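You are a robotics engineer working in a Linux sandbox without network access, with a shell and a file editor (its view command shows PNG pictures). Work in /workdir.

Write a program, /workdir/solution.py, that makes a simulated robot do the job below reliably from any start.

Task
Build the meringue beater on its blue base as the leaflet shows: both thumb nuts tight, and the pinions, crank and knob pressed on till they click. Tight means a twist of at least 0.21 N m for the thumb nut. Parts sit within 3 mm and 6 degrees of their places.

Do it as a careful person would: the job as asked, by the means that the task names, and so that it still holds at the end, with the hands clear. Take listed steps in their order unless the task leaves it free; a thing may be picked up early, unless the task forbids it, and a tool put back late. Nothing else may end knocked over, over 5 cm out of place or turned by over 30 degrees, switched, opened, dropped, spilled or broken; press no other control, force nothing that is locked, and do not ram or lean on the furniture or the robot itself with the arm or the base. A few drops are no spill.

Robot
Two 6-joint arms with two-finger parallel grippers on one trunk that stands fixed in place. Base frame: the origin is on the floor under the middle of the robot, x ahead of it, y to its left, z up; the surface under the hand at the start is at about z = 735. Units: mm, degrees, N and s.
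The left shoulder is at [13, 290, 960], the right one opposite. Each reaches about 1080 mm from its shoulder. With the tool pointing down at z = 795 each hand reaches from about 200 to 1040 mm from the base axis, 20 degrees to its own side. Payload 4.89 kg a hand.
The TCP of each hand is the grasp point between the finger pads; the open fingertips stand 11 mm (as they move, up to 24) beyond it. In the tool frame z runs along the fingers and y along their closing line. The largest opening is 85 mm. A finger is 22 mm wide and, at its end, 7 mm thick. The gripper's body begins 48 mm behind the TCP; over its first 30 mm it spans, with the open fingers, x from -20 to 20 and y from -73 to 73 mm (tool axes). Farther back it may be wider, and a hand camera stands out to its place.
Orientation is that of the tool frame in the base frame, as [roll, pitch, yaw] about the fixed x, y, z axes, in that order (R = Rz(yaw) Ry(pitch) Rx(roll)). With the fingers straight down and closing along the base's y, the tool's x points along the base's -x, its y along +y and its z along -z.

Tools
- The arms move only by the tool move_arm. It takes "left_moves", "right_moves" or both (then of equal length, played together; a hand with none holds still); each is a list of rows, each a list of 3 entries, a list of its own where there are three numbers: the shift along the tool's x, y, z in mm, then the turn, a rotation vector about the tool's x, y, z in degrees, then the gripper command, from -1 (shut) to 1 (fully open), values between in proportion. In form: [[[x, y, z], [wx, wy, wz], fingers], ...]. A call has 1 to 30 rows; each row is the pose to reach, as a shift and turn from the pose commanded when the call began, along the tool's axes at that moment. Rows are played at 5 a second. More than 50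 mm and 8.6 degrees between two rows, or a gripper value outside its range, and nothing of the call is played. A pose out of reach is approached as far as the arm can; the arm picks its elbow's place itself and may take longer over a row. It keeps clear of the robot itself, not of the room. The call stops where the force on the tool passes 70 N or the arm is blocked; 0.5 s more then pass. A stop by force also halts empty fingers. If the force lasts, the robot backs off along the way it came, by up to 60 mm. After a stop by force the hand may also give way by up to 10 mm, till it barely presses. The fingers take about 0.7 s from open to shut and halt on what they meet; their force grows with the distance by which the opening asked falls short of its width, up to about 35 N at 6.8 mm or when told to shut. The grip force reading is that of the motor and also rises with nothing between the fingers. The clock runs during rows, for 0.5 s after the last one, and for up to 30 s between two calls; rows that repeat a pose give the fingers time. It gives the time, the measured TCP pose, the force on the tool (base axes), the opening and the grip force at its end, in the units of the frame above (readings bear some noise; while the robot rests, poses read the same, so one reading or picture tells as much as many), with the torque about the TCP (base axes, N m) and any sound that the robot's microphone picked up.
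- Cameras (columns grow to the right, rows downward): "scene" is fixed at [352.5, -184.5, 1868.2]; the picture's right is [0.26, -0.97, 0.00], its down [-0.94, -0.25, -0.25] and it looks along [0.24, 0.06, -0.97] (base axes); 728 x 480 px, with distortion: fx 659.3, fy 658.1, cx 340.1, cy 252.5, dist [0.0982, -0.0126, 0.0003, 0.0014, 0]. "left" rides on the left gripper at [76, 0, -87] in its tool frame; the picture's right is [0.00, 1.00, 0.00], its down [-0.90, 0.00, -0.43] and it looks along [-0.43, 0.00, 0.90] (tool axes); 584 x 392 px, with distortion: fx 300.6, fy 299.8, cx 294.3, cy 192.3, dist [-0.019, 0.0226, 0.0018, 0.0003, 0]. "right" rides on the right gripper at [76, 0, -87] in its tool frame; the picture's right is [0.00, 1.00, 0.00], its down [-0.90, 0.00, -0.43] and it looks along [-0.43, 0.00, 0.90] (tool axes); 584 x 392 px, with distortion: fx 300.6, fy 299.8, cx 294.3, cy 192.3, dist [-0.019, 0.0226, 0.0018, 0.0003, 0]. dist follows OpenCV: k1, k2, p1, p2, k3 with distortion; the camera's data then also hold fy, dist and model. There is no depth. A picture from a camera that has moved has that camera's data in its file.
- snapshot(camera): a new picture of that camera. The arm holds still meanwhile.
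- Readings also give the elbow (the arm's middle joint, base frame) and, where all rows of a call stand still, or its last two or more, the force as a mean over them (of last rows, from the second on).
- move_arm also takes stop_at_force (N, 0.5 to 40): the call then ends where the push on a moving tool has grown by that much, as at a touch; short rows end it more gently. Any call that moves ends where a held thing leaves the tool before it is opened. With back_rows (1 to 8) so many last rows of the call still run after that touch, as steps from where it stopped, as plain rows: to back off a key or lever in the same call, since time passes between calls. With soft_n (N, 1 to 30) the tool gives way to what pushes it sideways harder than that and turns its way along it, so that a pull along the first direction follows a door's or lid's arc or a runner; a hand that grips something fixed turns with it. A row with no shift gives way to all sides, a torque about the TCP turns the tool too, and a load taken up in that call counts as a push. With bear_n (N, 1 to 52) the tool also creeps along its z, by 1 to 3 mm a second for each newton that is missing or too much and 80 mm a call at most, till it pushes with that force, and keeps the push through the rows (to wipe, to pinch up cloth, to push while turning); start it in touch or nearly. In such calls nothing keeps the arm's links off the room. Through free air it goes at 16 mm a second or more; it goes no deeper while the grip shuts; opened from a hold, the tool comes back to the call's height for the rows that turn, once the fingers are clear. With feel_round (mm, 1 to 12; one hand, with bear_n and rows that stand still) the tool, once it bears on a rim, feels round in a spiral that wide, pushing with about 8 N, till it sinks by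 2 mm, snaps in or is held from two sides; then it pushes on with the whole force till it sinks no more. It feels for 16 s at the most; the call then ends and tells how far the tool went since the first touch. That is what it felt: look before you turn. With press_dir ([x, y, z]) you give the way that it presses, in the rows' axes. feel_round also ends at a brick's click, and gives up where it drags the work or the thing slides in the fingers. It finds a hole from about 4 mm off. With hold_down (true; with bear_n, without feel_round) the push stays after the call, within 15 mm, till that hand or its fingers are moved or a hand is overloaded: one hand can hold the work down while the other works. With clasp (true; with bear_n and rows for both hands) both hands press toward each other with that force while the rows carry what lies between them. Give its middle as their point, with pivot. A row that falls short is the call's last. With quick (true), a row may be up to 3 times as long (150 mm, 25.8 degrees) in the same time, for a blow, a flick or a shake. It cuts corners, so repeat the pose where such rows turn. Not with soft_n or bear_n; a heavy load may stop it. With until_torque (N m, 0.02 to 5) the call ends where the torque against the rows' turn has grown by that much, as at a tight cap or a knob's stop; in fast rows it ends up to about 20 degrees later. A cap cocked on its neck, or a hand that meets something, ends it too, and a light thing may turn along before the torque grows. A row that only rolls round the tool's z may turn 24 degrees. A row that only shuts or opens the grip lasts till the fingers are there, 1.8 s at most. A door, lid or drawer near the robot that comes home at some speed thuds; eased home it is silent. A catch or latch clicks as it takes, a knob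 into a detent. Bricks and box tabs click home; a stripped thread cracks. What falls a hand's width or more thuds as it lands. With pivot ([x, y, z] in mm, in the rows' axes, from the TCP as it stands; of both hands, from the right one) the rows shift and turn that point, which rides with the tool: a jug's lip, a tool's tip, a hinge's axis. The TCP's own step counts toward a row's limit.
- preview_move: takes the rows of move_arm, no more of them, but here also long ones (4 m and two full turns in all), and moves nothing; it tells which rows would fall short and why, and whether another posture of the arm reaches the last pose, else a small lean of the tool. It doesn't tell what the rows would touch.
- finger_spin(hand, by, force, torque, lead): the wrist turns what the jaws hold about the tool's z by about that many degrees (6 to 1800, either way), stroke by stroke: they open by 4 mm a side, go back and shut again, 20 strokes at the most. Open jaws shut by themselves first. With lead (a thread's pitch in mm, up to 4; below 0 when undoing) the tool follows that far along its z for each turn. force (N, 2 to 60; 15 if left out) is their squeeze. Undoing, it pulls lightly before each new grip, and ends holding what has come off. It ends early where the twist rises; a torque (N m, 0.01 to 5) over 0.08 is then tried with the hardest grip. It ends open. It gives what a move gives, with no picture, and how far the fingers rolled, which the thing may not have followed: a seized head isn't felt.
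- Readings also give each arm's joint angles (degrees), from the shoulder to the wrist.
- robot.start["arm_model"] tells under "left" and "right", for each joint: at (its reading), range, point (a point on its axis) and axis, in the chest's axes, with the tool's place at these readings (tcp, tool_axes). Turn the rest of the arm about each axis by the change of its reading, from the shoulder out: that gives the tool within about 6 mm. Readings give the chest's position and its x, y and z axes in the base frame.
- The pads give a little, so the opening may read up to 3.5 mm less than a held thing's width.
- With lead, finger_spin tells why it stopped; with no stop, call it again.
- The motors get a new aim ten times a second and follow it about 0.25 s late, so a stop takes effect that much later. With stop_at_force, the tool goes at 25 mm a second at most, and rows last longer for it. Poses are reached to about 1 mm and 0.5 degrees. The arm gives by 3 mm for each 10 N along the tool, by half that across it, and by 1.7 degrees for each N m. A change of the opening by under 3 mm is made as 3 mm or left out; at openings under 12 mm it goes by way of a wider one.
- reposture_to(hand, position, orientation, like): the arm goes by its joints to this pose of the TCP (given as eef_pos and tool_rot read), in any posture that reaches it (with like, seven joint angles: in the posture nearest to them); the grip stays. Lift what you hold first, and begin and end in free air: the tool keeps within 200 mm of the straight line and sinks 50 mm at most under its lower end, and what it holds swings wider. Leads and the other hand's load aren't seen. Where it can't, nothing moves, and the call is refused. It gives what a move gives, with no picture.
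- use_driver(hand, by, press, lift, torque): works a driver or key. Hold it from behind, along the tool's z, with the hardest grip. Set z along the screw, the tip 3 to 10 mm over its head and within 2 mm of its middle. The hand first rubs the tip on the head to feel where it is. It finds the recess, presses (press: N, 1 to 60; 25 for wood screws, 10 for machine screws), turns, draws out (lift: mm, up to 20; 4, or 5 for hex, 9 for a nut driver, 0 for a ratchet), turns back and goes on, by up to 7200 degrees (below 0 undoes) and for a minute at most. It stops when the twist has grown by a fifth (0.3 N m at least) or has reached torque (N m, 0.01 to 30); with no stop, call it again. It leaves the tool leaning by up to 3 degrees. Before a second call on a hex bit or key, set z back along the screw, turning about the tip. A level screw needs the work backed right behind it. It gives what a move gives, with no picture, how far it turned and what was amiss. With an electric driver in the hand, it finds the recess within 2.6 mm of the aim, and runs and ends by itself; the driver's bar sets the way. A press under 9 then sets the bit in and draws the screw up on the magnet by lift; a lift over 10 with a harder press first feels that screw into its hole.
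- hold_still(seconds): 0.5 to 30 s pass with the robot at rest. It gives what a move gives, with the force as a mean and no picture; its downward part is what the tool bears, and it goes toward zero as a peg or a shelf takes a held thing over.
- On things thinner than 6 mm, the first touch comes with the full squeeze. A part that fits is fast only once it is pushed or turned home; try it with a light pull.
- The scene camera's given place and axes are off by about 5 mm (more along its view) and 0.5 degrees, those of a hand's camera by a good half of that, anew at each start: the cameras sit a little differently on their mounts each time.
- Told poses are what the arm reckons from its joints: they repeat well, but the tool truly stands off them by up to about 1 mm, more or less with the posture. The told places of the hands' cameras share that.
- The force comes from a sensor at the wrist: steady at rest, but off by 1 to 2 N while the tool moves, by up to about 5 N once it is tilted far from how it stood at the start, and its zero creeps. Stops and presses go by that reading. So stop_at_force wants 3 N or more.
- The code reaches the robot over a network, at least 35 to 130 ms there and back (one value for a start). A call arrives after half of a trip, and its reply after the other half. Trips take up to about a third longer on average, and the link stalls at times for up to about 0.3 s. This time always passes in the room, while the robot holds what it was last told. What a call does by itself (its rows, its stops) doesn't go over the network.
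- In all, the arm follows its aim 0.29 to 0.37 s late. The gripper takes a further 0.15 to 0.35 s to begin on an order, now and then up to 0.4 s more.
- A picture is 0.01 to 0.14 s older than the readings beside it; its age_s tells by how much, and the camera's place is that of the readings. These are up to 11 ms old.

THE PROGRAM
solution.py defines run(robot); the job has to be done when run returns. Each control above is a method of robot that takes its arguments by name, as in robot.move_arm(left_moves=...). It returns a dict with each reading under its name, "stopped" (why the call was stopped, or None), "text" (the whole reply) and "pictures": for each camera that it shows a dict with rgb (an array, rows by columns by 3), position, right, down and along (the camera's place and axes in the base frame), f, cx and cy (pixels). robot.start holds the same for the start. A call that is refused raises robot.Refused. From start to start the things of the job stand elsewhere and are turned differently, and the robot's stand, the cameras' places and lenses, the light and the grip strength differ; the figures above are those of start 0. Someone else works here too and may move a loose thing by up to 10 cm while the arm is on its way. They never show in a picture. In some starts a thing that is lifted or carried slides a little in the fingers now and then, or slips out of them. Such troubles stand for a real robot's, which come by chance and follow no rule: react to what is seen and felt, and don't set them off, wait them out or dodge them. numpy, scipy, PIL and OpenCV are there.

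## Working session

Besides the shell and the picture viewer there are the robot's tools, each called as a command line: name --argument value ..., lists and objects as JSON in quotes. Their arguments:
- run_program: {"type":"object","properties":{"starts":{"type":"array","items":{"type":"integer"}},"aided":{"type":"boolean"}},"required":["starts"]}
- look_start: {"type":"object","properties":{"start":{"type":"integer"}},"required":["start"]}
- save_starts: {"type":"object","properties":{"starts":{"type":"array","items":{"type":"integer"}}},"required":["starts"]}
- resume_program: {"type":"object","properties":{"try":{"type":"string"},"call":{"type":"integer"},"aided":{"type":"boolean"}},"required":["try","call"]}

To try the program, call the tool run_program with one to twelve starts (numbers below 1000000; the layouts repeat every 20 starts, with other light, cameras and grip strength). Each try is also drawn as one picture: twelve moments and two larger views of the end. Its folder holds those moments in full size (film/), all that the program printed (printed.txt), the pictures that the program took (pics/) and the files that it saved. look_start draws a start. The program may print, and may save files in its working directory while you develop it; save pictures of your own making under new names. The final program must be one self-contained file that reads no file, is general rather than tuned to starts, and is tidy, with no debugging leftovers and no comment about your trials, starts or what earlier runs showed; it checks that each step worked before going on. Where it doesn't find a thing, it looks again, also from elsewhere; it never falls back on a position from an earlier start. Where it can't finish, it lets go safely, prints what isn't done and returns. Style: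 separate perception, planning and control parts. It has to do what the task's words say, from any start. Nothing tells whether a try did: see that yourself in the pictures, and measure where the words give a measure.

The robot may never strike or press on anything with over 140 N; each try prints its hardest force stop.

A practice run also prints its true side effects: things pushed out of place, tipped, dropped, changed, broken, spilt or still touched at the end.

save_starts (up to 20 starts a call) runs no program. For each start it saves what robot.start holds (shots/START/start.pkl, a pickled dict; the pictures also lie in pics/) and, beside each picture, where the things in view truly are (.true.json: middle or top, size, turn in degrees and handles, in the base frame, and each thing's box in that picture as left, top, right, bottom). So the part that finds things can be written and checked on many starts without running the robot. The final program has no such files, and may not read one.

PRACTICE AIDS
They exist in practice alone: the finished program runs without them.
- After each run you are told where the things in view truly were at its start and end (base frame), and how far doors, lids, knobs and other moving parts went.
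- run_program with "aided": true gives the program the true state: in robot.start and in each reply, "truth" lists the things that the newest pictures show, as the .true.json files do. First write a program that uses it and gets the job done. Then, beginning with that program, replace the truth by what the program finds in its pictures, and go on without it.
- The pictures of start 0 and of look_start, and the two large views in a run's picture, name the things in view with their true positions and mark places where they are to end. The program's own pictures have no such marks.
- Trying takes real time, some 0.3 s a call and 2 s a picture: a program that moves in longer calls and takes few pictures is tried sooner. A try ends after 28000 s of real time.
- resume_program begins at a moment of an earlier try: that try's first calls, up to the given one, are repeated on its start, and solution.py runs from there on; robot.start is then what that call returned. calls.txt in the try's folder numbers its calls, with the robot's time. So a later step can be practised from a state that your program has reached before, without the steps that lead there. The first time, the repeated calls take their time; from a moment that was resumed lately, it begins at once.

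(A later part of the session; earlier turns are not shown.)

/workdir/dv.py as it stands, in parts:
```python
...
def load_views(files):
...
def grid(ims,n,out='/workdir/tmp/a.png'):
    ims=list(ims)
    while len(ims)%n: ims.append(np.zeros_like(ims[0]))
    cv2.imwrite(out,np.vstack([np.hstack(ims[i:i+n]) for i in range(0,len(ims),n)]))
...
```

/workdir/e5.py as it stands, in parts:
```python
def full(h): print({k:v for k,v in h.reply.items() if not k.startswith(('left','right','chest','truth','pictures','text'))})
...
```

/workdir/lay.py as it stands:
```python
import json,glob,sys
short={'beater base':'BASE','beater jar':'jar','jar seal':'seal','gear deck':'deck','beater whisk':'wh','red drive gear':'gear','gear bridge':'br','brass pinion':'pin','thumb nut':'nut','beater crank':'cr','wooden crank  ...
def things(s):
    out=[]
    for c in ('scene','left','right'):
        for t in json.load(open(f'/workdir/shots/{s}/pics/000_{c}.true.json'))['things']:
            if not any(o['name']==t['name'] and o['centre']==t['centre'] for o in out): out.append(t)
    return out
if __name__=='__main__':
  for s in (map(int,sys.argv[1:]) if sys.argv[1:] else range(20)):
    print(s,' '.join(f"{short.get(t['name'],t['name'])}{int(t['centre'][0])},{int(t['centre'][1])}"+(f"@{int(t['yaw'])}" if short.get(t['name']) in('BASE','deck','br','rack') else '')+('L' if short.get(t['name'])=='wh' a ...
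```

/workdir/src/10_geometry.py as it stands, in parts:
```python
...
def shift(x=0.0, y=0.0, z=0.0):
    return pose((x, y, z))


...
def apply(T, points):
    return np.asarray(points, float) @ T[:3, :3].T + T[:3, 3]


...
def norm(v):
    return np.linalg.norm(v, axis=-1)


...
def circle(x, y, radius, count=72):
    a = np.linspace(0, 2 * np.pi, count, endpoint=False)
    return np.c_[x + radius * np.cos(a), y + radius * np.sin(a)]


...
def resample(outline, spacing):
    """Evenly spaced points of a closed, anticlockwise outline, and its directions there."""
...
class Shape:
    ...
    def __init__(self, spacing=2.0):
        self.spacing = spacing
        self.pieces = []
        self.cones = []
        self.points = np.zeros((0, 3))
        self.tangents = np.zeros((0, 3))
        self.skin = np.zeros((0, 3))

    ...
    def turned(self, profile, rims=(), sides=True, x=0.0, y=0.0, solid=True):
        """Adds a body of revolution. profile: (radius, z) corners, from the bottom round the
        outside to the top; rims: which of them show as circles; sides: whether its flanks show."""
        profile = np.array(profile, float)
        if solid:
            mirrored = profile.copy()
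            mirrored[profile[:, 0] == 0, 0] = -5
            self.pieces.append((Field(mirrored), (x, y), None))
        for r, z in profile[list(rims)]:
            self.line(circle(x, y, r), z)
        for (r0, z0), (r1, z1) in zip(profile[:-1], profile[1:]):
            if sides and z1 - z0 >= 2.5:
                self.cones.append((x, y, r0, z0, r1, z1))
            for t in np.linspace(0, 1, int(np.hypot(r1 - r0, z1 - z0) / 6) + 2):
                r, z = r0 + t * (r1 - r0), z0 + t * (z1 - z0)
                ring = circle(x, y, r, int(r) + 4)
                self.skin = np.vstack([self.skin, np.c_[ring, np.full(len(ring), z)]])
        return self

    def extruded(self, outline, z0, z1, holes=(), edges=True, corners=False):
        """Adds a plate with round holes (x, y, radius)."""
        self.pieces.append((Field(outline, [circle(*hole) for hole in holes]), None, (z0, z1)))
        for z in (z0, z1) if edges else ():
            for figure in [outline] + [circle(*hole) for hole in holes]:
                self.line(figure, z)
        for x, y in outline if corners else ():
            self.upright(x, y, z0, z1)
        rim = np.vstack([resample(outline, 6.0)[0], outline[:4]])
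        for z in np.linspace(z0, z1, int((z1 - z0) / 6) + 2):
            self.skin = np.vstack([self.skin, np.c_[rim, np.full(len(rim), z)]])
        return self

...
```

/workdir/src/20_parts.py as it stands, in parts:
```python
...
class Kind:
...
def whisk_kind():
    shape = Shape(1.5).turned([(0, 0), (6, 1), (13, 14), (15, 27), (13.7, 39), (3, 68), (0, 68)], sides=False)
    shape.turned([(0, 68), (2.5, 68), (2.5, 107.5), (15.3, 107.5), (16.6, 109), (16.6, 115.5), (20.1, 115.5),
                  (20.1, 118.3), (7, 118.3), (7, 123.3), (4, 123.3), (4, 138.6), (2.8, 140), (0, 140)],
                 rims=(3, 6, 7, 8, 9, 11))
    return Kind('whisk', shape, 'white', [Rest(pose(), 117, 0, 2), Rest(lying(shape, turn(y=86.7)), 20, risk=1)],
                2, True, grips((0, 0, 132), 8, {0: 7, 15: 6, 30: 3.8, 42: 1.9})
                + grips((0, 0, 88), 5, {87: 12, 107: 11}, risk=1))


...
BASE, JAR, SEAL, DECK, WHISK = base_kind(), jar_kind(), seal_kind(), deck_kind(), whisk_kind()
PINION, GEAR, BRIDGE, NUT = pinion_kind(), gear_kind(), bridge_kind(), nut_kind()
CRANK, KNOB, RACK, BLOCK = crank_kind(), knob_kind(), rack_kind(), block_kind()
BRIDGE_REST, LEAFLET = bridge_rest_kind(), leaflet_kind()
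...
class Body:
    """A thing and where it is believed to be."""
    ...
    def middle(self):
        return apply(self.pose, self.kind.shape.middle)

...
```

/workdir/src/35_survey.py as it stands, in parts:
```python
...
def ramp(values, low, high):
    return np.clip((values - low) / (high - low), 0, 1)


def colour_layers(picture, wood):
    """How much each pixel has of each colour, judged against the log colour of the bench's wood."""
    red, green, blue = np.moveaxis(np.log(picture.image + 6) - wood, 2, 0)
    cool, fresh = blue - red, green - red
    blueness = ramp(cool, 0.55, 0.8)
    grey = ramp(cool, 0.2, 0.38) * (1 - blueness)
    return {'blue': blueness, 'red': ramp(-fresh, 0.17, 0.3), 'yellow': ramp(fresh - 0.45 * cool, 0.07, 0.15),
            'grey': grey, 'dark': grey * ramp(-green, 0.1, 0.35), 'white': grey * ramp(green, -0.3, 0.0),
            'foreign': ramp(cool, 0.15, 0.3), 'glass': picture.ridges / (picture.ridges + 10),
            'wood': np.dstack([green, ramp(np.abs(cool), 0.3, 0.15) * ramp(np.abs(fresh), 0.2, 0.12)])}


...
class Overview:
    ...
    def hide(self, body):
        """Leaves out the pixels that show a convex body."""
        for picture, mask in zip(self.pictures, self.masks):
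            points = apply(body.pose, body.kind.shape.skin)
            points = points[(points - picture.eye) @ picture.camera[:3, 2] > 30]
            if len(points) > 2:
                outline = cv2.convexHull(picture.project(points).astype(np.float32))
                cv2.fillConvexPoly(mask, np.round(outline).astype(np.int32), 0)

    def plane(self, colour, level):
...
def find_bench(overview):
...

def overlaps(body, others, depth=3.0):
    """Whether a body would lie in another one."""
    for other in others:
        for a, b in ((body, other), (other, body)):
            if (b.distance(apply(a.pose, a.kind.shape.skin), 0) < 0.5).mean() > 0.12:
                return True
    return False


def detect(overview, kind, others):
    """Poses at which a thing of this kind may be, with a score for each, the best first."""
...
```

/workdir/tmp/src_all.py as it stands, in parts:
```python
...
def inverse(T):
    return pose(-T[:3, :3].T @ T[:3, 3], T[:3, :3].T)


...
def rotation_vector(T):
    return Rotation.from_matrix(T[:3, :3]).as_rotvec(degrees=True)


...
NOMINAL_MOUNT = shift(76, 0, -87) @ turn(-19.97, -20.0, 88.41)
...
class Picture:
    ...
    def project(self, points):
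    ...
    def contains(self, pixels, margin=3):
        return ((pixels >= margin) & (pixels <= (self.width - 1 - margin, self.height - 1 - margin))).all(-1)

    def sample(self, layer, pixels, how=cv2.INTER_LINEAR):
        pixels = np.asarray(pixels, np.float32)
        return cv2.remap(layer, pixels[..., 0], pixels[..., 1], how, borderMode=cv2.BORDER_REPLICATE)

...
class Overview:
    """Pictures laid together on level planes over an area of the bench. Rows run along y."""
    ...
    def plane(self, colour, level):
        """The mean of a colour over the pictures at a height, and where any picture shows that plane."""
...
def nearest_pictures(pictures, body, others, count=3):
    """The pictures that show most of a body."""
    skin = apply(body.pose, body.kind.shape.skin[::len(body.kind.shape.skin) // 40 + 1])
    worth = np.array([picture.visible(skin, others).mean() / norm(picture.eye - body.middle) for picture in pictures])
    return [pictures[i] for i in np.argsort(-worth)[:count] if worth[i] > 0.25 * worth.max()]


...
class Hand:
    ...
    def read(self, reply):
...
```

run_program --starts '[30,31,32,33,34,35,36,37,38,39]' --aided true

```text
start 30: the program ran to its end; ended at 35 s after 26 calls; force stops 0; side effects: none; picture: runs/012_start30/film.png
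truly, at the start (base frame, mm): beater base middle [654.0, -58.0, 829.0], turned -91.0 degrees; beater jar middle [575.0, 158.0, 791.0], turned -88.0 degrees; jar seal middle [745.0, 157.0, 741.0], turned -97.0 degrees; gear deck middle [738.0, -290.0, 752.0], turned -86.0 degrees; beater whisk middle [763.0, 336.0, 805.0], turned -19.0 degrees; beater whisk middle [817.0, 218.0, 805.0], turned 123.0 degrees; red drive gear middle [429.0, -380.0, 763.0], turned -58.0 degrees; gear bridge middle [623.0, -293.0, 754.0], turned -90.0 degrees; brass pinion middle [771.0, 18.0, 743.0], turned -7.0 degrees; brass pinion middle [551.0, -9.0, 743.0], turned -47.0 degrees; thumb nut middle [416.0, 202.0, 743.0], turned -32.0 degrees; thumb nut middle [421.0, -203.0, 743.0], turned 62.0 degrees; beater crank middle [502.0, -339.0, 744.0], turned -85.0 degrees; wooden crank knob middle [532.0, -145.0, 746.0], turned -107.0 degrees; whisk rack middle [685.0, 305.0, 800.0], turned -90.0 degrees; gear block middle [537.0, -225.0, 744.0], turned -90.0 degrees
truly, at the end (base frame, mm): beater base middle [654.0, -58.0, 829.0], turned -91.0 degrees; beater jar middle [575.0, 158.0, 791.0], turned -88.0 degrees; jar seal middle [745.0, 157.0, 741.0], turned -97.0 degrees; gear deck middle [738.0, -290.0, 752.0], turned -86.0 degrees; beater whisk middle [763.0, 336.0, 805.0], turned -19.0 degrees; beater whisk middle [817.0, 218.0, 805.0], turned 123.0 degrees; red drive gear middle [429.0, -380.0, 763.0], turned -58.0 degrees; gear bridge middle [623.0, -293.0, 754.0], turned -90.0 degrees; brass pinion middle [771.0, 18.0, 743.0], turned -7.0 degrees; brass pinion middle [551.0, -9.0, 743.0], turned -47.0 degrees; thumb nut middle [416.0, 202.0, 743.0], turned -32.0 degrees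; thumb nut middle [421.0, -203.0, 743.0], turned 62.0 degrees; beater crank middle [502.0, -339.0, 744.0], turned -85.0 degrees; wooden crank knob middle [532.0, -145.0, 746.0], turned -107.0 degrees

start 31: the program ran to its end; ended at 31 s after 27 calls; force stops 0; side effects: none; picture: runs/012_start31/film.png
truly, at the start (base frame, mm): beater base middle [878.0, -99.0, 829.0], turned -87.0 degrees; beater jar middle [635.0, -132.0, 791.0], turned -174.0 degrees; jar seal middle [942.0, 101.0, 741.0], turned -171.0 degrees; gear deck middle [942.0, -329.0, 752.0], turned -97.0 degrees; beater whisk middle [787.0, 216.0, 753.0], turned 112.0 degrees; beater whisk middle [798.0, 286.0, 805.0], turned -138.0 degrees; red drive gear middle [637.0, -1.0, 763.0], turned -57.0 degrees; gear bridge middle [831.0, -340.0, 754.0], turned -90.0 degrees; brass pinion middle [639.0, 148.0, 743.0], turned 159.0 degrees; brass pinion middle [993.0, -144.0, 743.0], turned -116.0 degrees; thumb nut middle [763.0, 92.0, 743.0], turned -98.0 degrees; thumb nut middle [690.0, 87.0, 743.0], turned 24.0 degrees; beater crank middle [724.0, -364.0, 744.0], turned -45.0 degrees; wooden crank knob middle [843.0, 61.0, 746.0], turned -91.0 degrees; gear block middle [737.0, -275.0, 744.0], turned -90.0 degrees; bridge rest middle [825.0, -340.0, 743.0], turned -90.0 degrees
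truly, at the end (base frame, mm): beater base middle [878.0, -99.0, 829.0], turned -87.0 degrees; beater jar middle [635.0, -132.0, 791.0], turned -174.0 degrees; jar seal middle [942.0, 101.0, 741.0], turned -171.0 degrees; gear deck middle [942.0, -329.0, 752.0], turned -97.0 degrees; beater whisk middle [787.0, 216.0, 753.0], turned 112.0 degrees; beater whisk middle [798.0, 286.0, 805.0], turned -138.0 degrees; red drive gear middle [637.0, -1.0, 763.0], turned -57.0 degrees; gear bridge middle [831.0, -340.0, 754.0], turned -90.0 degrees; brass pinion middle [639.0, 148.0, 743.0], turned 159.0 degrees; brass pinion middle [993.0, -144.0, 743.0], turned -116.0 degrees; thumb nut middle [763.0, 92.0, 743.0], turned -98.0 degrees; thumb nut middle [690.0, 87.0, 743.0], turned 24.0 degrees; beater crank middle [724.0, -364.0, 744.0], turned -45.0 degrees; wooden crank knob middle [843.0, 61.0, 746.0], turned -91.0 degrees

start 32: the program ran to its end; ended at 32 s after 25 calls; force stops 0; side effects: none; picture: runs/012_start32/film.png
truly, at the start (base frame, mm): beater base middle [682.0, -56.0, 829.0], turned -87.0 degrees; beater jar middle [468.0, 53.0, 791.0], turned 98.0 degrees; jar seal middle [744.0, 152.0, 741.0], turned -102.0 degrees; gear deck middle [738.0, -295.0, 752.0], turned -94.0 degrees; beater whisk middle [464.0, 276.0, 805.0], turned -80.0 degrees; beater whisk middle [667.0, 190.0, 805.0], turned 107.0 degrees; red drive gear middle [401.0, -253.0, 763.0], turned -173.0 degrees; gear bridge middle [614.0, -290.0, 754.0], turned -93.0 degrees; brass pinion middle [788.0, -83.0, 743.0], turned -123.0 degrees; brass pinion middle [512.0, -83.0, 743.0], turned 50.0 degrees; thumb nut middle [559.0, 54.0, 743.0], turned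 -89.0 degrees; thumb nut middle [380.0, -92.0, 743.0], turned 124.0 degrees; beater crank middle [478.0, -317.0, 744.0], turned 7.0 degrees; wooden crank knob middle [484.0, 402.0, 746.0], turned 22.0 degrees; bridge rest middle [609.0, -290.0, 743.0], turned -93.0 degrees; gear block middle [537.0, -225.0, 744.0], turned -90.0 degrees
truly, at the end (base frame, mm): beater base middle [682.0, -56.0, 829.0], turned -87.0 degrees; beater jar middle [468.0, 53.0, 791.0], turned 98.0 degrees; jar seal middle [744.0, 152.0, 741.0], turned -102.0 degrees; gear deck middle [738.0, -295.0, 752.0], turned -94.0 degrees; beater whisk middle [464.0, 276.0, 805.0], turned -80.0 degrees; beater whisk middle [667.0, 190.0, 805.0], turned 107.0 degrees; red drive gear middle [401.0, -253.0, 763.0], turned -173.0 degrees; gear bridge middle [614.0, -290.0, 754.0], turned -93.0 degrees; brass pinion middle [788.0, -83.0, 743.0], turned -123.0 degrees; brass pinion middle [512.0, -83.0, 743.0], turned 50.0 degrees; thumb nut middle [559.0, 54.0, 743.0], turned -89.0 degrees; thumb nut middle [380.0, -92.0, 743.0], turned 124.0 degrees; beater crank middle [478.0, -317.0, 744.0], turned 7.0 degrees; wooden crank knob middle [484.0, 402.0, 746.0], turned 22.0 degrees

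start 33: the program ran to its end; ended at 32 s after 25 calls; force stops 0; side effects: none; picture: runs/012_start33/film.png
truly, at the start (base frame, mm): beater base middle [844.0, -87.0, 829.0], turned 174.0 degrees; beater jar middle [716.0, 113.0, 791.0], turned 116.0 degrees; jar seal middle [895.0, 135.0, 741.0], turned -87.0 degrees; gear deck middle [890.0, -285.0, 752.0], turned -90.0 degrees; beater whisk middle [612.0, 213.0, 805.0], turned 105.0 degrees; beater whisk middle [881.0, 88.0, 752.0], turned -24.0 degrees; red drive gear middle [746.0, -486.0, 763.0], turned 152.0 degrees; gear bridge middle [770.0, -297.0, 754.0], turned -82.0 degrees; brass pinion middle [909.0, 44.0, 743.0], turned 84.0 degrees; brass pinion middle [639.0, -89.0, 743.0], turned -144.0 degrees; thumb nut middle [663.0, -28.0, 743.0], turned -23.0 degrees; thumb nut middle [652.0, -301.0, 743.0], turned 151.0 degrees; beater crank middle [533.0, -125.0, 744.0], turned -104.0 degrees; wooden crank knob middle [714.0, 340.0, 746.0], turned -16.0 degrees; gear block middle [687.0, -225.0, 744.0], turned -90.0 degrees; bridge rest middle [765.0, -297.0, 743.0], turned -82.0 degrees
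truly, at the end (base frame, mm): beater base middle [844.0, -87.0, 829.0], turned 174.0 degrees; beater jar middle [716.0, 113.0, 791.0], turned 116.0 degrees; jar seal middle [895.0, 135.0, 741.0], turned -87.0 degrees; gear deck middle [890.0, -285.0, 752.0], turned -90.0 degrees; beater whisk middle [612.0, 213.0, 805.0], turned 105.0 degrees; beater whisk middle [881.0, 88.0, 752.0], turned -24.0 degrees; red drive gear middle [746.0, -486.0, 763.0], turned 152.0 degrees; gear bridge middle [770.0, -297.0, 754.0], turned -82.0 degrees; brass pinion middle [909.0, 44.0, 743.0], turned 84.0 degrees; brass pinion middle [639.0, -89.0, 743.0], turned -144.0 degrees; thumb nut middle [663.0, -28.0, 743.0], turned -23.0 degrees; thumb nut middle [652.0, -301.0, 743.0], turned 151.0 degrees; beater crank middle [533.0, -125.0, 744.0], turned -104.0 degrees; wooden crank knob middle [714.0, 340.0, 746.0], turned -16.0 degrees

start 34: the program ran to its end; ended at 31 s after 25 calls; force stops 0; side effects: none; picture: runs/012_start34/film.png
truly, at the start (base frame, mm): beater base middle [577.0, -109.0, 829.0], turned 162.0 degrees; beater jar middle [631.0, 69.0, 791.0], turned -100.0 degrees; jar seal middle [784.0, 74.0, 741.0], turned -72.0 degrees; gear deck middle [791.0, -269.0, 752.0], turned -95.0 degrees; beater whisk middle [751.0, 28.0, 755.0], turned 166.0 degrees; beater whisk middle [528.0, 154.0, 805.0], turned 73.0 degrees; red drive gear middle [674.0, -501.0, 763.0], turned 167.0 degrees; gear bridge middle [681.0, -331.0, 754.0], turned -93.0 degrees; brass pinion middle [786.0, -36.0, 743.0], turned 14.0 degrees; brass pinion middle [472.0, -341.0, 743.0], turned 158.0 degrees; thumb nut middle [516.0, -235.0, 743.0], turned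 -4.0 degrees; thumb nut middle [520.0, 61.0, 743.0], turned -176.0 degrees; beater crank middle [538.0, -350.0, 744.0], turned 179.0 degrees; wooden crank knob middle [706.0, 377.0, 746.0], turned 144.0 degrees; gear block middle [587.0, -275.0, 744.0], turned -90.0 degrees; whisk rack middle [735.0, 255.0, 800.0], turned -90.0 degrees
truly, at the end (base frame, mm): beater base middle [577.0, -109.0, 829.0], turned 162.0 degrees; beater jar middle [631.0, 69.0, 791.0], turned -100.0 degrees; jar seal middle [784.0, 74.0, 741.0], turned -72.0 degrees; gear deck middle [791.0, -269.0, 752.0], turned -95.0 degrees; beater whisk middle [751.0, 28.0, 755.0], turned 166.0 degrees; beater whisk middle [528.0, 154.0, 805.0], turned 73.0 degrees; red drive gear middle [674.0, -501.0, 763.0], turned 167.0 degrees; gear bridge middle [681.0, -331.0, 754.0], turned -93.0 degrees; brass pinion middle [786.0, -36.0, 743.0], turned 14.0 degrees; brass pinion middle [472.0, -341.0, 743.0], turned 158.0 degrees; thumb nut middle [516.0, -235.0, 743.0], turned -4.0 degrees; thumb nut middle [520.0, 61.0, 743.0], turned -176.0 degrees; beater crank middle [538.0, -350.0, 744.0], turned 179.0 degrees; wooden crank knob middle [706.0, 377.0, 746.0], turned 144.0 degrees

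start 35: the program ran to its end; ended at 32 s after 26 calls; force stops 0; side effects: none; picture: runs/012_start35/film.png
truly, at the start (base frame, mm): beater base middle [769.0, -29.0, 829.0], turned -94.0 degrees; beater jar middle [649.0, 158.0, 791.0], turned 174.0 degrees; jar seal middle [783.0, 156.0, 741.0], turned -92.0 degrees; gear deck middle [839.0, -299.0, 752.0], turned -90.0 degrees; beater whisk middle [766.0, 136.0, 805.0], turned -105.0 degrees; beater whisk middle [644.0, 351.0, 805.0], turned -155.0 degrees; red drive gear middle [650.0, -96.0, 763.0], turned -8.0 degrees; gear bridge middle [734.0, -278.0, 754.0], turned -90.0 degrees; brass pinion middle [709.0, 268.0, 743.0], turned 145.0 degrees; brass pinion middle [437.0, 118.0, 743.0], turned -90.0 degrees; thumb nut middle [662.0, -283.0, 743.0], turned -26.0 degrees; thumb nut middle [515.0, 157.0, 743.0], turned 127.0 degrees; beater crank middle [604.0, -383.0, 744.0], turned -129.0 degrees; wooden crank knob middle [660.0, -28.0, 746.0], turned 96.0 degrees; whisk rack middle [785.0, 305.0, 800.0], turned -90.0 degrees; gear block middle [637.0, -225.0, 744.0], turned -90.0 degrees
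truly, at the end (base frame, mm): beater base middle [769.0, -29.0, 829.0], turned -94.0 degrees; beater jar middle [649.0, 158.0, 791.0], turned 174.0 degrees; jar seal middle [783.0, 156.0, 741.0], turned -92.0 degrees; gear deck middle [839.0, -299.0, 752.0], turned -90.0 degrees; beater whisk middle [766.0, 136.0, 805.0], turned -105.0 degrees; beater whisk middle [644.0, 351.0, 805.0], turned -155.0 degrees; red drive gear middle [650.0, -96.0, 763.0], turned -8.0 degrees; gear bridge middle [734.0, -278.0, 754.0], turned -90.0 degrees; brass pinion middle [709.0, 268.0, 743.0], turned 145.0 degrees; brass pinion middle [437.0, 118.0, 743.0], turned -90.0 degrees; thumb nut middle [662.0, -283.0, 743.0], turned -26.0 degrees; thumb nut middle [515.0, 157.0, 743.0], turned 127.0 degrees; beater crank middle [604.0, -383.0, 744.0], turned -129.0 degrees; wooden crank knob middle [660.0, -28.0, 746.0], turned 96.0 degrees

start 36: the program ran to its end; ended at 34 s after 25 calls; force stops 0; side effects: none; picture: runs/012_start36/film.png
truly, at the start (base frame, mm): beater base middle [775.0, -82.0, 829.0], turned -90.0 degrees; beater jar middle [462.0, -72.0, 791.0], turned 98.0 degrees; jar seal middle [744.0, 105.0, 741.0], turned 101.0 degrees; gear deck middle [847.0, -301.0, 752.0], turned -87.0 degrees; beater whisk middle [755.0, 370.0, 805.0], turned 116.0 degrees; beater whisk middle [803.0, 72.0, 805.0], turned 129.0 degrees; red drive gear middle [628.0, -182.0, 763.0], turned 23.0 degrees; gear bridge middle [727.0, -366.0, 754.0], turned -84.0 degrees; brass pinion middle [606.0, 1.0, 743.0], turned -4.0 degrees; brass pinion middle [566.0, -64.0, 743.0], turned 117.0 degrees; thumb nut middle [596.0, -385.0, 743.0], turned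 66.0 degrees; thumb nut middle [885.0, -31.0, 743.0], turned -139.0 degrees; beater crank middle [492.0, -310.0, 744.0], turned 94.0 degrees; wooden crank knob middle [599.0, 172.0, 746.0], turned 35.0 degrees; gear block middle [637.0, -275.0, 744.0], turned -90.0 degrees; whisk rack middle [785.0, 255.0, 800.0], turned -90.0 degrees
truly, at the end (base frame, mm): beater base middle [775.0, -82.0, 829.0], turned -90.0 degrees; beater jar middle [462.0, -72.0, 791.0], turned 98.0 degrees; jar seal middle [744.0, 105.0, 741.0], turned 101.0 degrees; gear deck middle [847.0, -301.0, 752.0], turned -87.0 degrees; beater whisk middle [755.0, 370.0, 805.0], turned 116.0 degrees; beater whisk middle [803.0, 72.0, 805.0], turned 129.0 degrees; red drive gear middle [628.0, -182.0, 763.0], turned 23.0 degrees; gear bridge middle [727.0, -366.0, 754.0], turned -84.0 degrees; brass pinion middle [606.0, 1.0, 743.0], turned -4.0 degrees; brass pinion middle [566.0, -64.0, 743.0], turned 117.0 degrees; thumb nut middle [596.0, -385.0, 743.0], turned 66.0 degrees; thumb nut middle [885.0, -31.0, 743.0], turned -139.0 degrees; beater crank middle [492.0, -310.0, 744.0], turned 94.0 degrees; wooden crank knob middle [599.0, 172.0, 746.0], turned 35.0 degrees

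start 37: the program ran to its end; ended at 29 s after 25 calls; force stops 0; side effects: none; picture: runs/012_start37/film.png
truly, at the start (base frame, mm): beater base middle [755.0, -39.0, 829.0], turned -88.0 degrees; beater jar middle [464.0, 4.0, 791.0], turned 93.0 degrees; jar seal middle [800.0, 146.0, 741.0], turned -86.0 degrees; gear deck middle [791.0, -263.0, 752.0], turned -87.0 degrees; beater whisk middle [537.0, 238.0, 805.0], turned -7.0 degrees; beater whisk middle [803.0, 167.0, 805.0], turned -180.0 degrees; red drive gear middle [465.0, -282.0, 763.0], turned 78.0 degrees; gear bridge middle [672.0, -310.0, 754.0], turned -83.0 degrees; brass pinion middle [599.0, 17.0, 743.0], turned 94.0 degrees; brass pinion middle [456.0, 113.0, 743.0], turned 134.0 degrees; thumb nut middle [630.0, 74.0, 743.0], turned -6.0 degrees; thumb nut middle [550.0, -134.0, 743.0], turned -26.0 degrees; beater crank middle [677.0, -496.0, 744.0], turned -63.0 degrees; wooden crank knob middle [630.0, 316.0, 746.0], turned 131.0 degrees; bridge rest middle [667.0, -310.0, 743.0], turned -83.0 degrees; whisk rack middle [735.0, 305.0, 800.0], turned -90.0 degrees
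truly, at the end (base frame, mm): beater base middle [755.0, -39.0, 829.0], turned -88.0 degrees; beater jar middle [464.0, 4.0, 791.0], turned 93.0 degrees; jar seal middle [800.0, 146.0, 741.0], turned -86.0 degrees; gear deck middle [791.0, -263.0, 752.0], turned -87.0 degrees; beater whisk middle [537.0, 238.0, 805.0], turned -7.0 degrees; beater whisk middle [803.0, 167.0, 805.0], turned -180.0 degrees; red drive gear middle [465.0, -282.0, 763.0], turned 78.0 degrees; gear bridge middle [672.0, -310.0, 754.0], turned -83.0 degrees; brass pinion middle [599.0, 17.0, 743.0], turned 94.0 degrees; brass pinion middle [456.0, 113.0, 743.0], turned 134.0 degrees; thumb nut middle [630.0, 74.0, 743.0], turned -6.0 degrees; thumb nut middle [550.0, -134.0, 743.0], turned -26.0 degrees; beater crank middle [677.0, -496.0, 744.0], turned -63.0 degrees; wooden crank knob middle [630.0, 316.0, 746.0], turned 131.0 degrees

start 38: the program ran to its end; ended at 34 s after 26 calls; force stops 0; side effects: none; picture: runs/012_start38/film.png
truly, at the start (base frame, mm): beater base middle [850.0, -41.0, 829.0], turned -100.0 degrees; beater jar middle [710.0, 199.0, 791.0], turned 101.0 degrees; jar seal middle [846.0, 159.0, 741.0], turned -87.0 degrees; gear deck middle [879.0, -295.0, 752.0], turned -91.0 degrees; beater whisk middle [604.0, 161.0, 805.0], turned 77.0 degrees; beater whisk middle [691.0, 325.0, 805.0], turned -45.0 degrees; red drive gear middle [584.0, -9.0, 763.0], turned -175.0 degrees; gear bridge middle [781.0, -290.0, 754.0], turned -90.0 degrees; brass pinion middle [691.0, -113.0, 743.0], turned -98.0 degrees; brass pinion middle [586.0, -325.0, 743.0], turned -105.0 degrees; thumb nut middle [576.0, -181.0, 743.0], turned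 -67.0 degrees; thumb nut middle [570.0, -265.0, 743.0], turned 178.0 degrees; beater crank middle [798.0, -491.0, 744.0], turned -28.0 degrees; wooden crank knob middle [656.0, 54.0, 746.0], turned 5.0 degrees; gear block middle [687.0, -225.0, 744.0], turned -90.0 degrees; bridge rest middle [775.0, -290.0, 743.0], turned -90.0 degrees
truly, at the end (base frame, mm): beater base middle [850.0, -41.0, 829.0], turned -100.0 degrees; beater jar middle [710.0, 199.0, 791.0], turned 101.0 degrees; jar seal middle [846.0, 159.0, 741.0], turned -87.0 degrees; gear deck middle [879.0, -295.0, 752.0], turned -91.0 degrees; beater whisk middle [604.0, 161.0, 805.0], turned 77.0 degrees; beater whisk middle [691.0, 325.0, 805.0], turned -45.0 degrees; red drive gear middle [584.0, -9.0, 763.0], turned -175.0 degrees; gear bridge middle [781.0, -290.0, 754.0], turned -90.0 degrees; brass pinion middle [691.0, -113.0, 743.0], turned -98.0 degrees; brass pinion middle [586.0, -325.0, 743.0], turned -105.0 degrees; thumb nut middle [576.0, -181.0, 743.0], turned -67.0 degrees; thumb nut middle [570.0, -265.0, 743.0], turned 178.0 degrees; beater crank middle [798.0, -491.0, 744.0], turned -28.0 degrees; wooden crank knob middle [656.0, 54.0, 746.0], turned 5.0 degrees

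start 39: the program ran to its end; ended at 32 s after 25 calls; force stops 0; side effects: none; picture: runs/012_start39/film.png
truly, at the start (base frame, mm): beater base middle [690.0, -52.0, 829.0], turned -94.0 degrees; beater jar middle [451.0, 226.0, 791.0], turned -159.0 degrees; jar seal middle [699.0, 144.0, 741.0], turned -104.0 degrees; gear deck middle [779.0, -391.0, 752.0], turned -110.0 degrees; beater whisk middle [590.0, 197.0, 805.0], turned -174.0 degrees; beater whisk middle [461.0, 69.0, 805.0], turned -159.0 degrees; red drive gear middle [443.0, -375.0, 763.0], turned -177.0 degrees; gear bridge middle [627.0, -308.0, 754.0], turned -79.0 degrees; brass pinion middle [565.0, 93.0, 743.0], turned -110.0 degrees; brass pinion middle [539.0, -114.0, 743.0], turned -161.0 degrees; thumb nut middle [391.0, -107.0, 743.0], turned 100.0 degrees; thumb nut middle [486.0, -64.0, 743.0], turned -169.0 degrees; beater crank middle [443.0, -265.0, 744.0], turned -46.0 degrees; wooden crank knob middle [544.0, 26.0, 746.0], turned 104.0 degrees; bridge rest middle [622.0, -309.0, 743.0], turned -79.0 degrees; gear block middle [537.0, -225.0, 744.0], turned -90.0 degrees
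truly, at the end (base frame, mm): beater base middle [690.0, -52.0, 829.0], turned -94.0 degrees; beater jar middle [451.0, 226.0, 791.0], turned -159.0 degrees; jar seal middle [699.0, 144.0, 741.0], turned -104.0 degrees; gear deck middle [779.0, -391.0, 752.0], turned -110.0 degrees; beater whisk middle [590.0, 197.0, 805.0], turned -174.0 degrees; beater whisk middle [461.0, 69.0, 805.0], turned -159.0 degrees; red drive gear middle [443.0, -375.0, 763.0], turned -177.0 degrees; gear bridge middle [627.0, -308.0, 754.0], turned -79.0 degrees; brass pinion middle [565.0, 93.0, 743.0], turned -110.0 degrees; brass pinion middle [539.0, -114.0, 743.0], turned -161.0 degrees; thumb nut middle [391.0, -107.0, 743.0], turned 100.0 degrees; thumb nut middle [486.0, -64.0, 743.0], turned -169.0 degrees; beater crank middle [443.0, -265.0, 744.0], turned -46.0 degrees; wooden crank knob middle [544.0, 26.0, 746.0], turned 104.0 degrees
```

```bash
cd /workdir; ls runs/011_start20 runs/011_start20/film | head -50; cat runs/011_start2*/printed.txt | head; cat runs/011_start20/calls.txt | head -5
```

```text
runs/011_start20:
calls.txt
film
film.png
left0.pkl
left1.pkl
left2.pkl
pics
printed.txt
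right0.pkl
right1.pkl
right2.pkl
solution.py

runs/011_start20/film:
00_0s.png
01_5s.png
02_5s.png
03_12s.png
04_12s.png
05_18s.png
06_18s.png
07_24s.png
08_24s.png
09_29s.png
10_29s.png
11_34s.png
1 1.6 s move_arm
2 3.7 s move_arm
3 5.0 s move_arm
4 5.1 s snapshot
5 6.9 s move_arm
```

```bash
cd /workdir && cat >> dv.py <<'EOF'
def survey_views(s):
    d=glob.glob(f'/workdir/runs/01[12]_start{20+s}')[0]
    return load_views([f'{d}/{h}{k}.pkl' for h in ('left','right') for k in range(3)])
def ortho(V,level,area,cell=1.0):
    x,y=np.meshgrid(np.arange(area[2],area[0],-cell),np.arange(area[3],area[1],-cell),indexing='ij'); P=np.dstack([x,y,np.full_like(x,735+level)]); out=[]
    for v in V:
        px=v.project(P); out.append(np.clip(v.sample(v.image,px)*v.contains(px)[...,None]*1.1,0,255).astype(np.uint8)[...,::-1])
    return out
EOF
cat > s4.py <<'EOF'
from dv import *
ims=[]
for s,(x,y) in ((0,(577,204)),(1,(721,367)),(5,(878,35)),(11,(787,216)),(13,(881,88)),(14,(751,28))):
    V=survey_views(s); A=(x-110,y-110,x+110,y+110)
    o=ortho(V[:3],18,A); O=Overview(V,A)
    pl=[cv2.resize(np.clip(np.dstack([O.plane(c,18)[0]]*3).transpose(1,0,2)[::-1,::-1]*255,0,255).astype(np.uint8),o[0].shape[:2]) for c in ('grey','white')]
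    ims+=o+pl
grid(ims,5)
EOF
python3 s4.py
```

```text
(no output)
```

View /workdir/tmp/a.png

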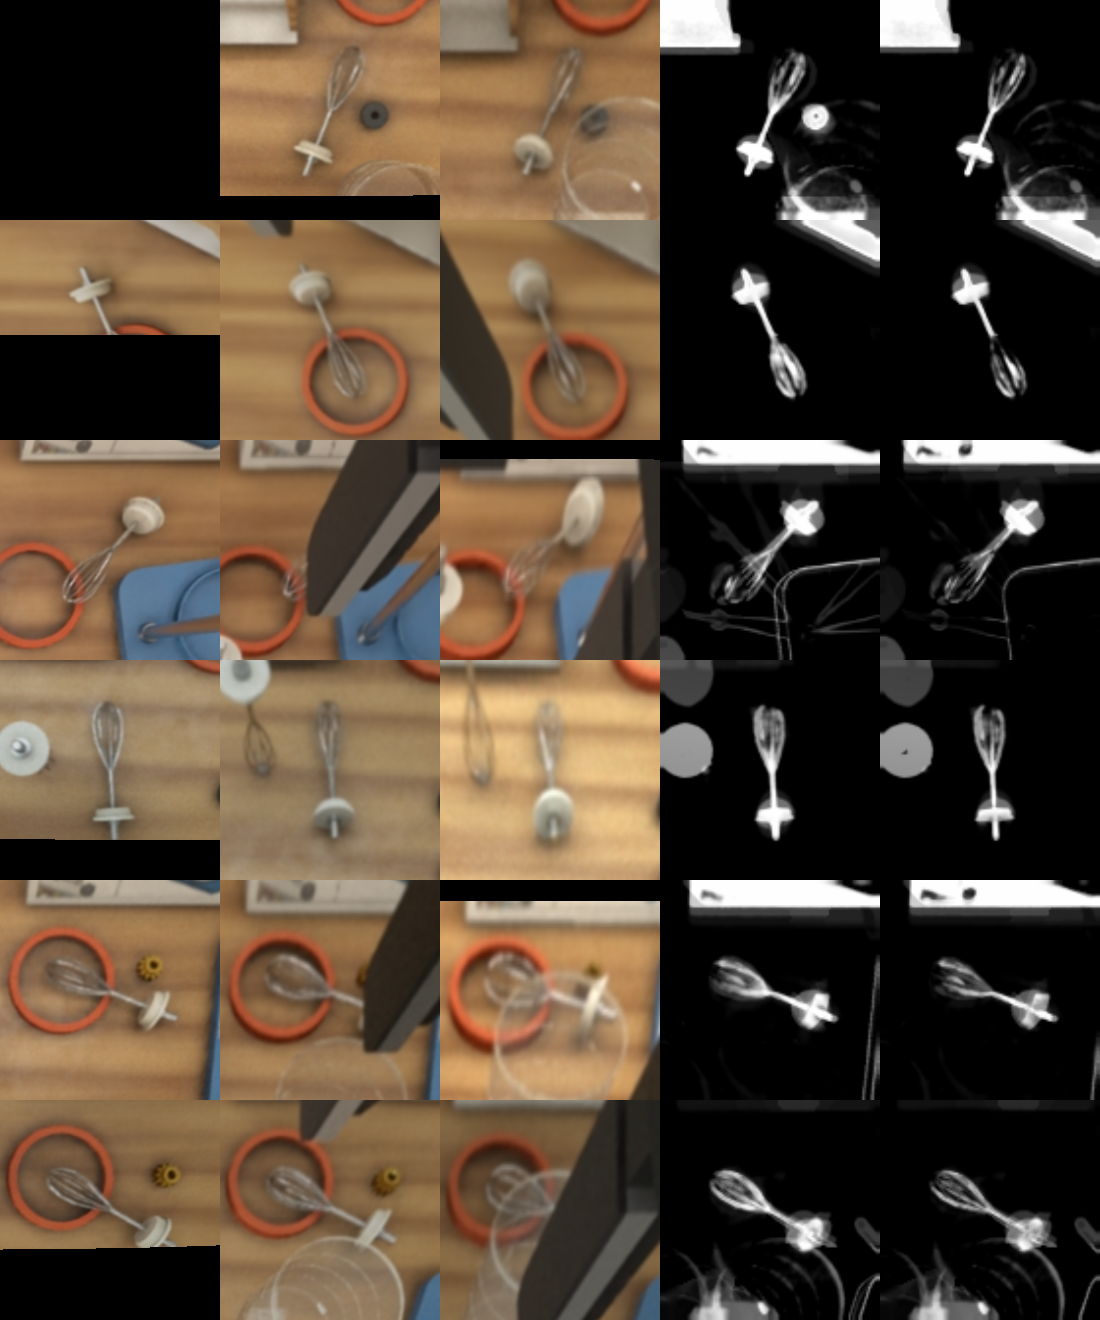

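```bash
cd /workdir && python3 - <<'EOF'
import re
def sub(f,a,b,n=1):
    s=open(f).read(); assert s.count(a)>=1,(f,a); open(f,'w').write(s.replace(a,b) if n==0 else s.replace(a,b,n))
g='src/10_geometry.py'
sub(g,"        self.cones = []\n","        self.cones = []\n        self.lumps = []\n")
sub(g,"""                self.cones.append((x, y, r0, z0, r1, z1))
""","""                self.cones.append((x, y, r0, z0, r1, z1))
            self.lumps.append(np.vstack([np.c_[circle(x, y, r, 16), np.full(16, z)] for r, z in ((r0, z0), (r1, z1))]))
""")
sub(g,"""        rim = np.vstack([resample(outline, 6.0)[0], outline[:4]])
""","""        rim = np.vstack([resample(outline, 6.0)[0], outline[:4]])
        self.lumps.append(np.vstack([np.c_[rim, np.full(len(rim), z)] for z in (z0, z1)]))
""")
p='src/20_parts.py'
sub(p,"Kind('whisk', shape, 'white'","Kind('whisk', shape, 'grey'")
s='src/35_survey.py'
sub(s,"""'grey': grey, 'dark': grey * ramp(-green, 0.1, 0.35), 'white': grey * ramp(green, -0.3, 0.0),
""","""'grey': grey, 'dark': grey * ramp(-green, 0.1, 0.35),
""")
sub(s,'''        """Leaves out the pixels that show a convex body."""
        for picture, mask in zip(self.pictures, self.masks):
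            points = apply(body.pose, body.kind.shape.skin)
            points = points[(points - picture.eye) @ picture.camera[:3, 2] > 30]
            if len(points) > 2:
                outline = cv2.convexHull(picture.project(points).astype(np.float32))
                cv2.fillConvexPoly(mask, np.round(outline).astype(np.int32), 0)
''','''        """Leaves out the pixels that show a known body, unless one can see through it."""
        lumps = [] if body.kind in (JAR, SEAL) else body.kind.shape.lumps
        for (picture, mask), lump in product(zip(self.pictures, self.masks), lumps):
            points = apply(body.pose, lump)
            points = points[(points - picture.eye) @ picture.camera[:3, 2] > 30]
            if len(points) > 2:
                outline = np.round(cv2.convexHull(picture.project(points).astype(np.float32))).astype(np.int32)
                cv2.fillConvexPoly(mask, outline, 0)
                cv2.polylines(mask, [outline], True, 0, 3)
''')
sub(s,"def overlaps(body, others, depth=3.0):","def overlaps(body, others):")
EOF
cat > ed.py <<'EOF'
def sub(f,a,b,n=1):
    import glob
    f=glob.glob(f'/workdir/src/{f}*')[0] if f[0].isdigit() else f
    s=open(f).read(); assert s.count(a)>=1,(f,a); assert n==0 or s.count(a)==1,('many',f,a); open(f,'w').write(s.replace(a,b))
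def between(f,a,b,new):
    """replace from the start of a up to (not including) b; b=None: to the end"""
    import glob
    f=glob.glob(f'/workdir/src/{f}*')[0] if f[0].isdigit() else f
    s=open(f).read(); i=s.index(a); j=len(s) if b is None else s.index(b,i+1); open(f,'w').write(s[:i]+new+s[j:])
EOF
cat > s2.py <<'EOF'
from dv import *
import sys
from lay import things
NAMES={'base':'beater base','jar':'beater jar','seal':'jar seal','deck':'gear deck','whisk':'beater whisk','gear':'red drive gear','bridge':'gear bridge','pinion':'brass pinion','nut':'thumb nut','crank':'beater crank','knob':'wooden crank knob','rack':'whisk rack','leaflet':'leaflet','block':'gear block','bridge rest':'bridge rest'}
for s in map(int,sys.argv[1:]):
    V=survey_views(s); t=time.time()
    tr=things(s)+[x for v in V for x in v.truth or []]
    bench=find_bench(Overview(V)); O=Overview(V,(*bench.low,*bench.high)); B=[]; out=f'{bench.low}{bench.high}'
    for kind in (LEAFLET,BASE,DECK,RACK,SEAL,GEAR,BRIDGE,JAR,NUT,PINION,WHISK,CRANK,BLOCK,KNOB):
        F=detect(O,kind,B); n=0; out+=f' {kind.name[:4]}:'
        for _,T,sc,sup in F:
            b=Body(kind,T)
            if overlaps(b,B): continue
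            e=min([norm(b.middle[:2]-x['centre'][:2]) for x in tr if x['name']==NAMES[kind.name]] or [-1])
            if n<kind.count:
                B.append(b); out+=f'{sc*100:.0f}/{sup*100:.0f}'+(f'!{e:.0f}' if abs(e)>3 else '')+','
                O.hide(b)
                if kind is BRIDGE: B.append(Body(BRIDGE_REST,T@shift(z=-16))); O.hide(B[-1])
            elif n==kind.count: out+=f'({sc*100:.0f}/{sup*100:.0f})'
            n+=1
    print(s,f'{time.time()-t:.0f}s',out,flush=True)
    pickle.dump((bench.low,bench.high,[(b.kind.name,b.pose) for b in B]),open(f'tmp/scene{s}.pkl','wb'))
EOF
(python3 s2.py 0 1 2 3 4 5 6 7 8 9 > tmp/o1.txt 2>&1 &) ; python3 s2.py 10 11 12 13 14 15 16 17 18 19 > tmp/o2.txt 2>&1; sleep 20; cat tmp/o1.txt tmp/o2.txt
```

```text
0 20s [ 201. -629.][1033.  759.] leaf:41/61!667, base:88/73, deck:87/78, rack:79/61,(45/28) seal:80/84, gear:83/17, brid:71/90,(52/35) jar:41/34, nut:72/82,72/63,(44/6) pini:85/21,80/26, whis:72/73,51/51,(51/12) cran:68/54,(57/19) bloc:101/78,(41/19) knob:57/18!251,(48/18)
1 21s [ 335. -675.][1135.  759.] leaf:38/78!713, base:86/70, deck:84/78, rack:54/64,(44/22) seal:85/75, gear:80/15, brid:83/89,(60/39) jar:47/33, nut:79/80,78/70,(44/8) pini:87/22,86/20, whis:97/68,60/49,(59/14) cran:76/51,(62/21) bloc:106/71, knob:75/35,(54/8)
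2 21s [ 381. -627.][1159.  759.] leaf:30/90!20,(29/45) base:88/78, deck:84/80, rack:62/66,(41/7) seal:83/79, gear:86/18, brid:82/89,(55/46) jar:32/28, nut:78/78,64/80,(43/2) pini:85/26,86/20, whis:95/73,80/74,(53/10) cran:67/41,(61/37) bloc:83/74, knob:44/40,(42/12)
3 20s [ 201. -627.][1035.  759.] leaf:40/44!334,(40/36) base:90/76, deck:87/81, rack:74/66,(50/29) seal:84/86, gear:63/23, brid:65/89,(53/36) jar:39/37, nut:79/81,75/83,(37/16) pini:66/24,58/26, whis:81/73,58/12!257,(50/19) cran:72/46,(64/31) bloc:94/80,(43/14) knob:95/53,(46/21)
4 20s [ 201. -627.][1035.  759.] leaf:39/48!684,(39/35) base:92/78, deck:88/81, rack:49/59,(47/32) seal:85/84, gear:76/19, brid:74/90,(48/36) jar:36/34, nut:79/81,81/78,(44/19) pini:80/26,36/25, whis:96/63,66/67,(52/11) cran:63/43,(67/21) bloc:88/80, knob:71/29,(56/3)
5 20s [ 381. -677.][1159.  759.] leaf:27/80,(27/40) base:87/73, deck:83/76, rack:64/61,(46/27) seal:74/71, gear:78/24, brid:84/89,(55/37) jar:37/40, nut:79/76,76/79,(45/-8) pini:83/27,81/22, whis:94/62,61/5!395,(53/6) cran:76/50,(62/20) bloc:103/67,(57/17) knob:72/47,(50/18)
6 22s [ 335. -627.][1133.  759.] leaf:32/92!20, base:85/76, deck:84/78, rack:52/57,(34/11) seal:80/83, gear:82/26, brid:77/88,(60/42) jar:47/38, nut:45/77,44/13!641,(48/7) pini:81/17,67/23, whis:95/68,77/62,(62/16) cran:78/50,(80/29) bloc:89/67,(56/2) knob:59/25!334,(69/1)
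7 20s [ 335. -675.][1131.  759.] leaf:39/90!22,(37/60) base:85/74, deck:85/79, rack:63/60,(41/17) seal:82/87, gear:82/13, brid:89/90,(61/42) jar:53/34, nut:78/77,77/78,(59/8) pini:83/26,86/14, whis:95/75,95/69,(55/29) cran:83/37,(73/22) bloc:111/73, knob:103/47,(50/15)
8 21s [ 381. -677.][1159.  759.] leaf:28/90,(28/48) base:86/77, deck:85/80, rack:67/68,(42/15) seal:73/76, gear:75/17, brid:91/88, jar:38/39, nut:79/80,80/74,(44/5) pini:83/28,80/19, whis:93/72,97/64,(55/29) cran:75/46,(63/39) bloc:92/74,(38/19) knob:64/3!5,(49/14)
9 21s [ 335. -629.][1133.  759.] leaf:36/63!561,(36/31) base:86/74, deck:85/79, rack:56/58,(44/19) seal:81/85, gear:74/10, brid:73/89,(46/16) jar:46/40, nut:76/71,77/68,(55/11) pini:86/25,71/14, whis:97/71,90/67,(53/23) cran:78/53,(60/21) bloc:113/66,(53/15) knob:90/38!9,(59/11)
10 20s [ 201. -625.][1035.  759.] leaf:54/82!472,(53/35) base:81/62, deck:85/69, rack:78/64,(47/37) seal:75/81, gear:88/17!3, brid:68/84!5,(48/36) jar:46/34, nut:86/74,82/78!5,(36/3) pini:70/15!9,65/16, whis:96/74,94/70,(53/21) cran:71/50!7,(65/31) bloc:99/63!6, knob:38/9!57,(36/11)
11 19s [ 427. -677.][1159.  759.] leaf:40/76, base:86/73, deck:82/72,(34/20) rack:86/60,(53/34) seal:84/82, gear:79/13, brid:82/87,(61/31) jar:40/37, nut:78/79,81/75,(49/1) pini:80/18,79/12, whis:98/71,56/46,(60/6) cran:81/40,(63/23) bloc:104/73, knob:67/36,(41/17)
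12 20s [ 201. -627.][1035.  759.] leaf:44/37!644, base:90/78, deck:85/81, rack:73/65,(49/38) seal:72/70, gear:81/26, brid:70/90,(53/35) jar:42/42, nut:74/80,74/74,(49/14) pini:83/29,82/27, whis:97/74,94/72,(62/11) cran:77/43,(72/27) bloc:95/81, knob:67/17!228,(60/19)
13 21s [ 379. -629.][1159.  759.] leaf:50/62,(51/54) base:86/78, deck:84/79, rack:65/71,(45/32) seal:77/73, gear:82/18, brid:84/88,(54/28) jar:32/32,(14/23) nut:77/80,63/80,(55/2) pini:77/22,69/22, whis:96/75,58/14!188,(54/9) cran:72/40,(63/22) bloc:73/72,(39/11) knob:55/26!254,(64/10)
14 20s [ 285. -677.][1085.  759.] leaf:31/75!702, base:87/71, deck:86/81, rack:70/61,(45/25) seal:77/80, gear:86/19, brid:84/89, jar:45/41, nut:80/83,75/79,(49/10) pini:82/31,83/28, whis:94/74,59/12!619,(58/10) cran:82/48, bloc:116/79,(54/21) knob:68/30,(60/8)
15 21s [ 335. -629.][1135.  759.] leaf:31/92, base:89/77, deck:86/79, rack:55/67,(34/7) seal:72/70, gear:72/16, brid:73/89,(59/38) jar:42/33, nut:82/80,82/78,(53/14) pini:89/28,72/17, whis:96/69,95/70,(61/13) cran:79/42,(67/16) bloc:80/75,(42/22) knob:59/19!423,(61/16)
16 21s [ 335. -677.][1135.  759.] leaf:54/71!664, base:84/72, deck:84/76, rack:59/64,(52/17) seal:81/81, gear:65/11, brid:93/89, jar:41/40, nut:77/74,74/68,(55/9) pini:87/24,80/23, whis:95/71,79/59,(55/9) cran:77/44!8,(64/22) bloc:98/69, knob:86/20!8,(67/12)
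17 20s [ 285. -627.][1085.  759.] leaf:31/30!259,(33/25) base:86/71, deck:84/79, rack:67/68,(50/30) seal:80/85, gear:83/15, brid:79/90,(55/46) jar:41/43, nut:73/75,72/67,(53/4) pini:81/22,71/18, whis:96/78,72/70,(64/11) cran:81/53,(65/22) bloc:98/75, knob:80/17!7,(57/10)
18 20s [ 381. -625.][1159.  759.] leaf:38/88, base:87/74, deck:81/75, rack:62/63,(38/17) seal:77/80, gear:77/18, brid:78/89, jar:42/44, nut:78/77,76/76,(40/1) pini:85/21,85/20, whis:91/73,96/66,(61/9) cran:80/47,(76/42) bloc:105/62,(51/12) knob:67/31,(66/16)
19 18s [ 201. -633.][1039.  759.] leaf:47/71!754,(47/66) base:87/74, deck:85/79, rack:76/61,(50/40) seal:80/78, gear:87/16, brid:77/89,(50/33) jar:48/34, nut:77/71,75/71,(39/12) pini:83/25,84/22, whis:96/71,94/65,(56/12) cran:76/52,(68/34) bloc:102/80, knob:41/41,(48/17)
```

```bash
cd /workdir && cat > s5.py <<'EOF'
from dv import *
from lay import things
ims=[]
for s in (0,2,6,8,10,12,13,15,17,19):
    V=survey_views(s); x,y,_=[t for v in V for t in v.truth if 'knob' in t['name']][0]['centre']; A=(x-48,y-48,x+48,y+48)
    b=Body(KNOB,shift(x,y,735)@KNOB.rests[0].pose); P=nearest_pictures(V,b,[],3); P=(P+P+P)[:3]
    o=ortho(P,13,A,0.8); O=Overview(V,(x-96,y-96,x+96,y+96))
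    pl=[cv2.resize(np.clip(np.dstack([O.plane('wood',13)[0][24:-24,24:-24]*.5+.5]*3).transpose(1,0,2)[::-1,::-1]*255,0,255).astype(np.uint8),o[0].shape[:2])]
    ims+=o+pl
grid(ims,8)
V=survey_views(10)
for v in V[::3]: M=inverse(v.tool)@v.camera; print(M[:3,3],rotation_vector(M@inverse(NOMINAL_MOUNT)))
EOF
python3 s5.py
```

```text
[ 78.56   0.27 -91.13] [-0.08 -0.02 -0.35]
[ 77.77   2.02 -82.3 ] [-0.38 -0.56  0.7 ]
```

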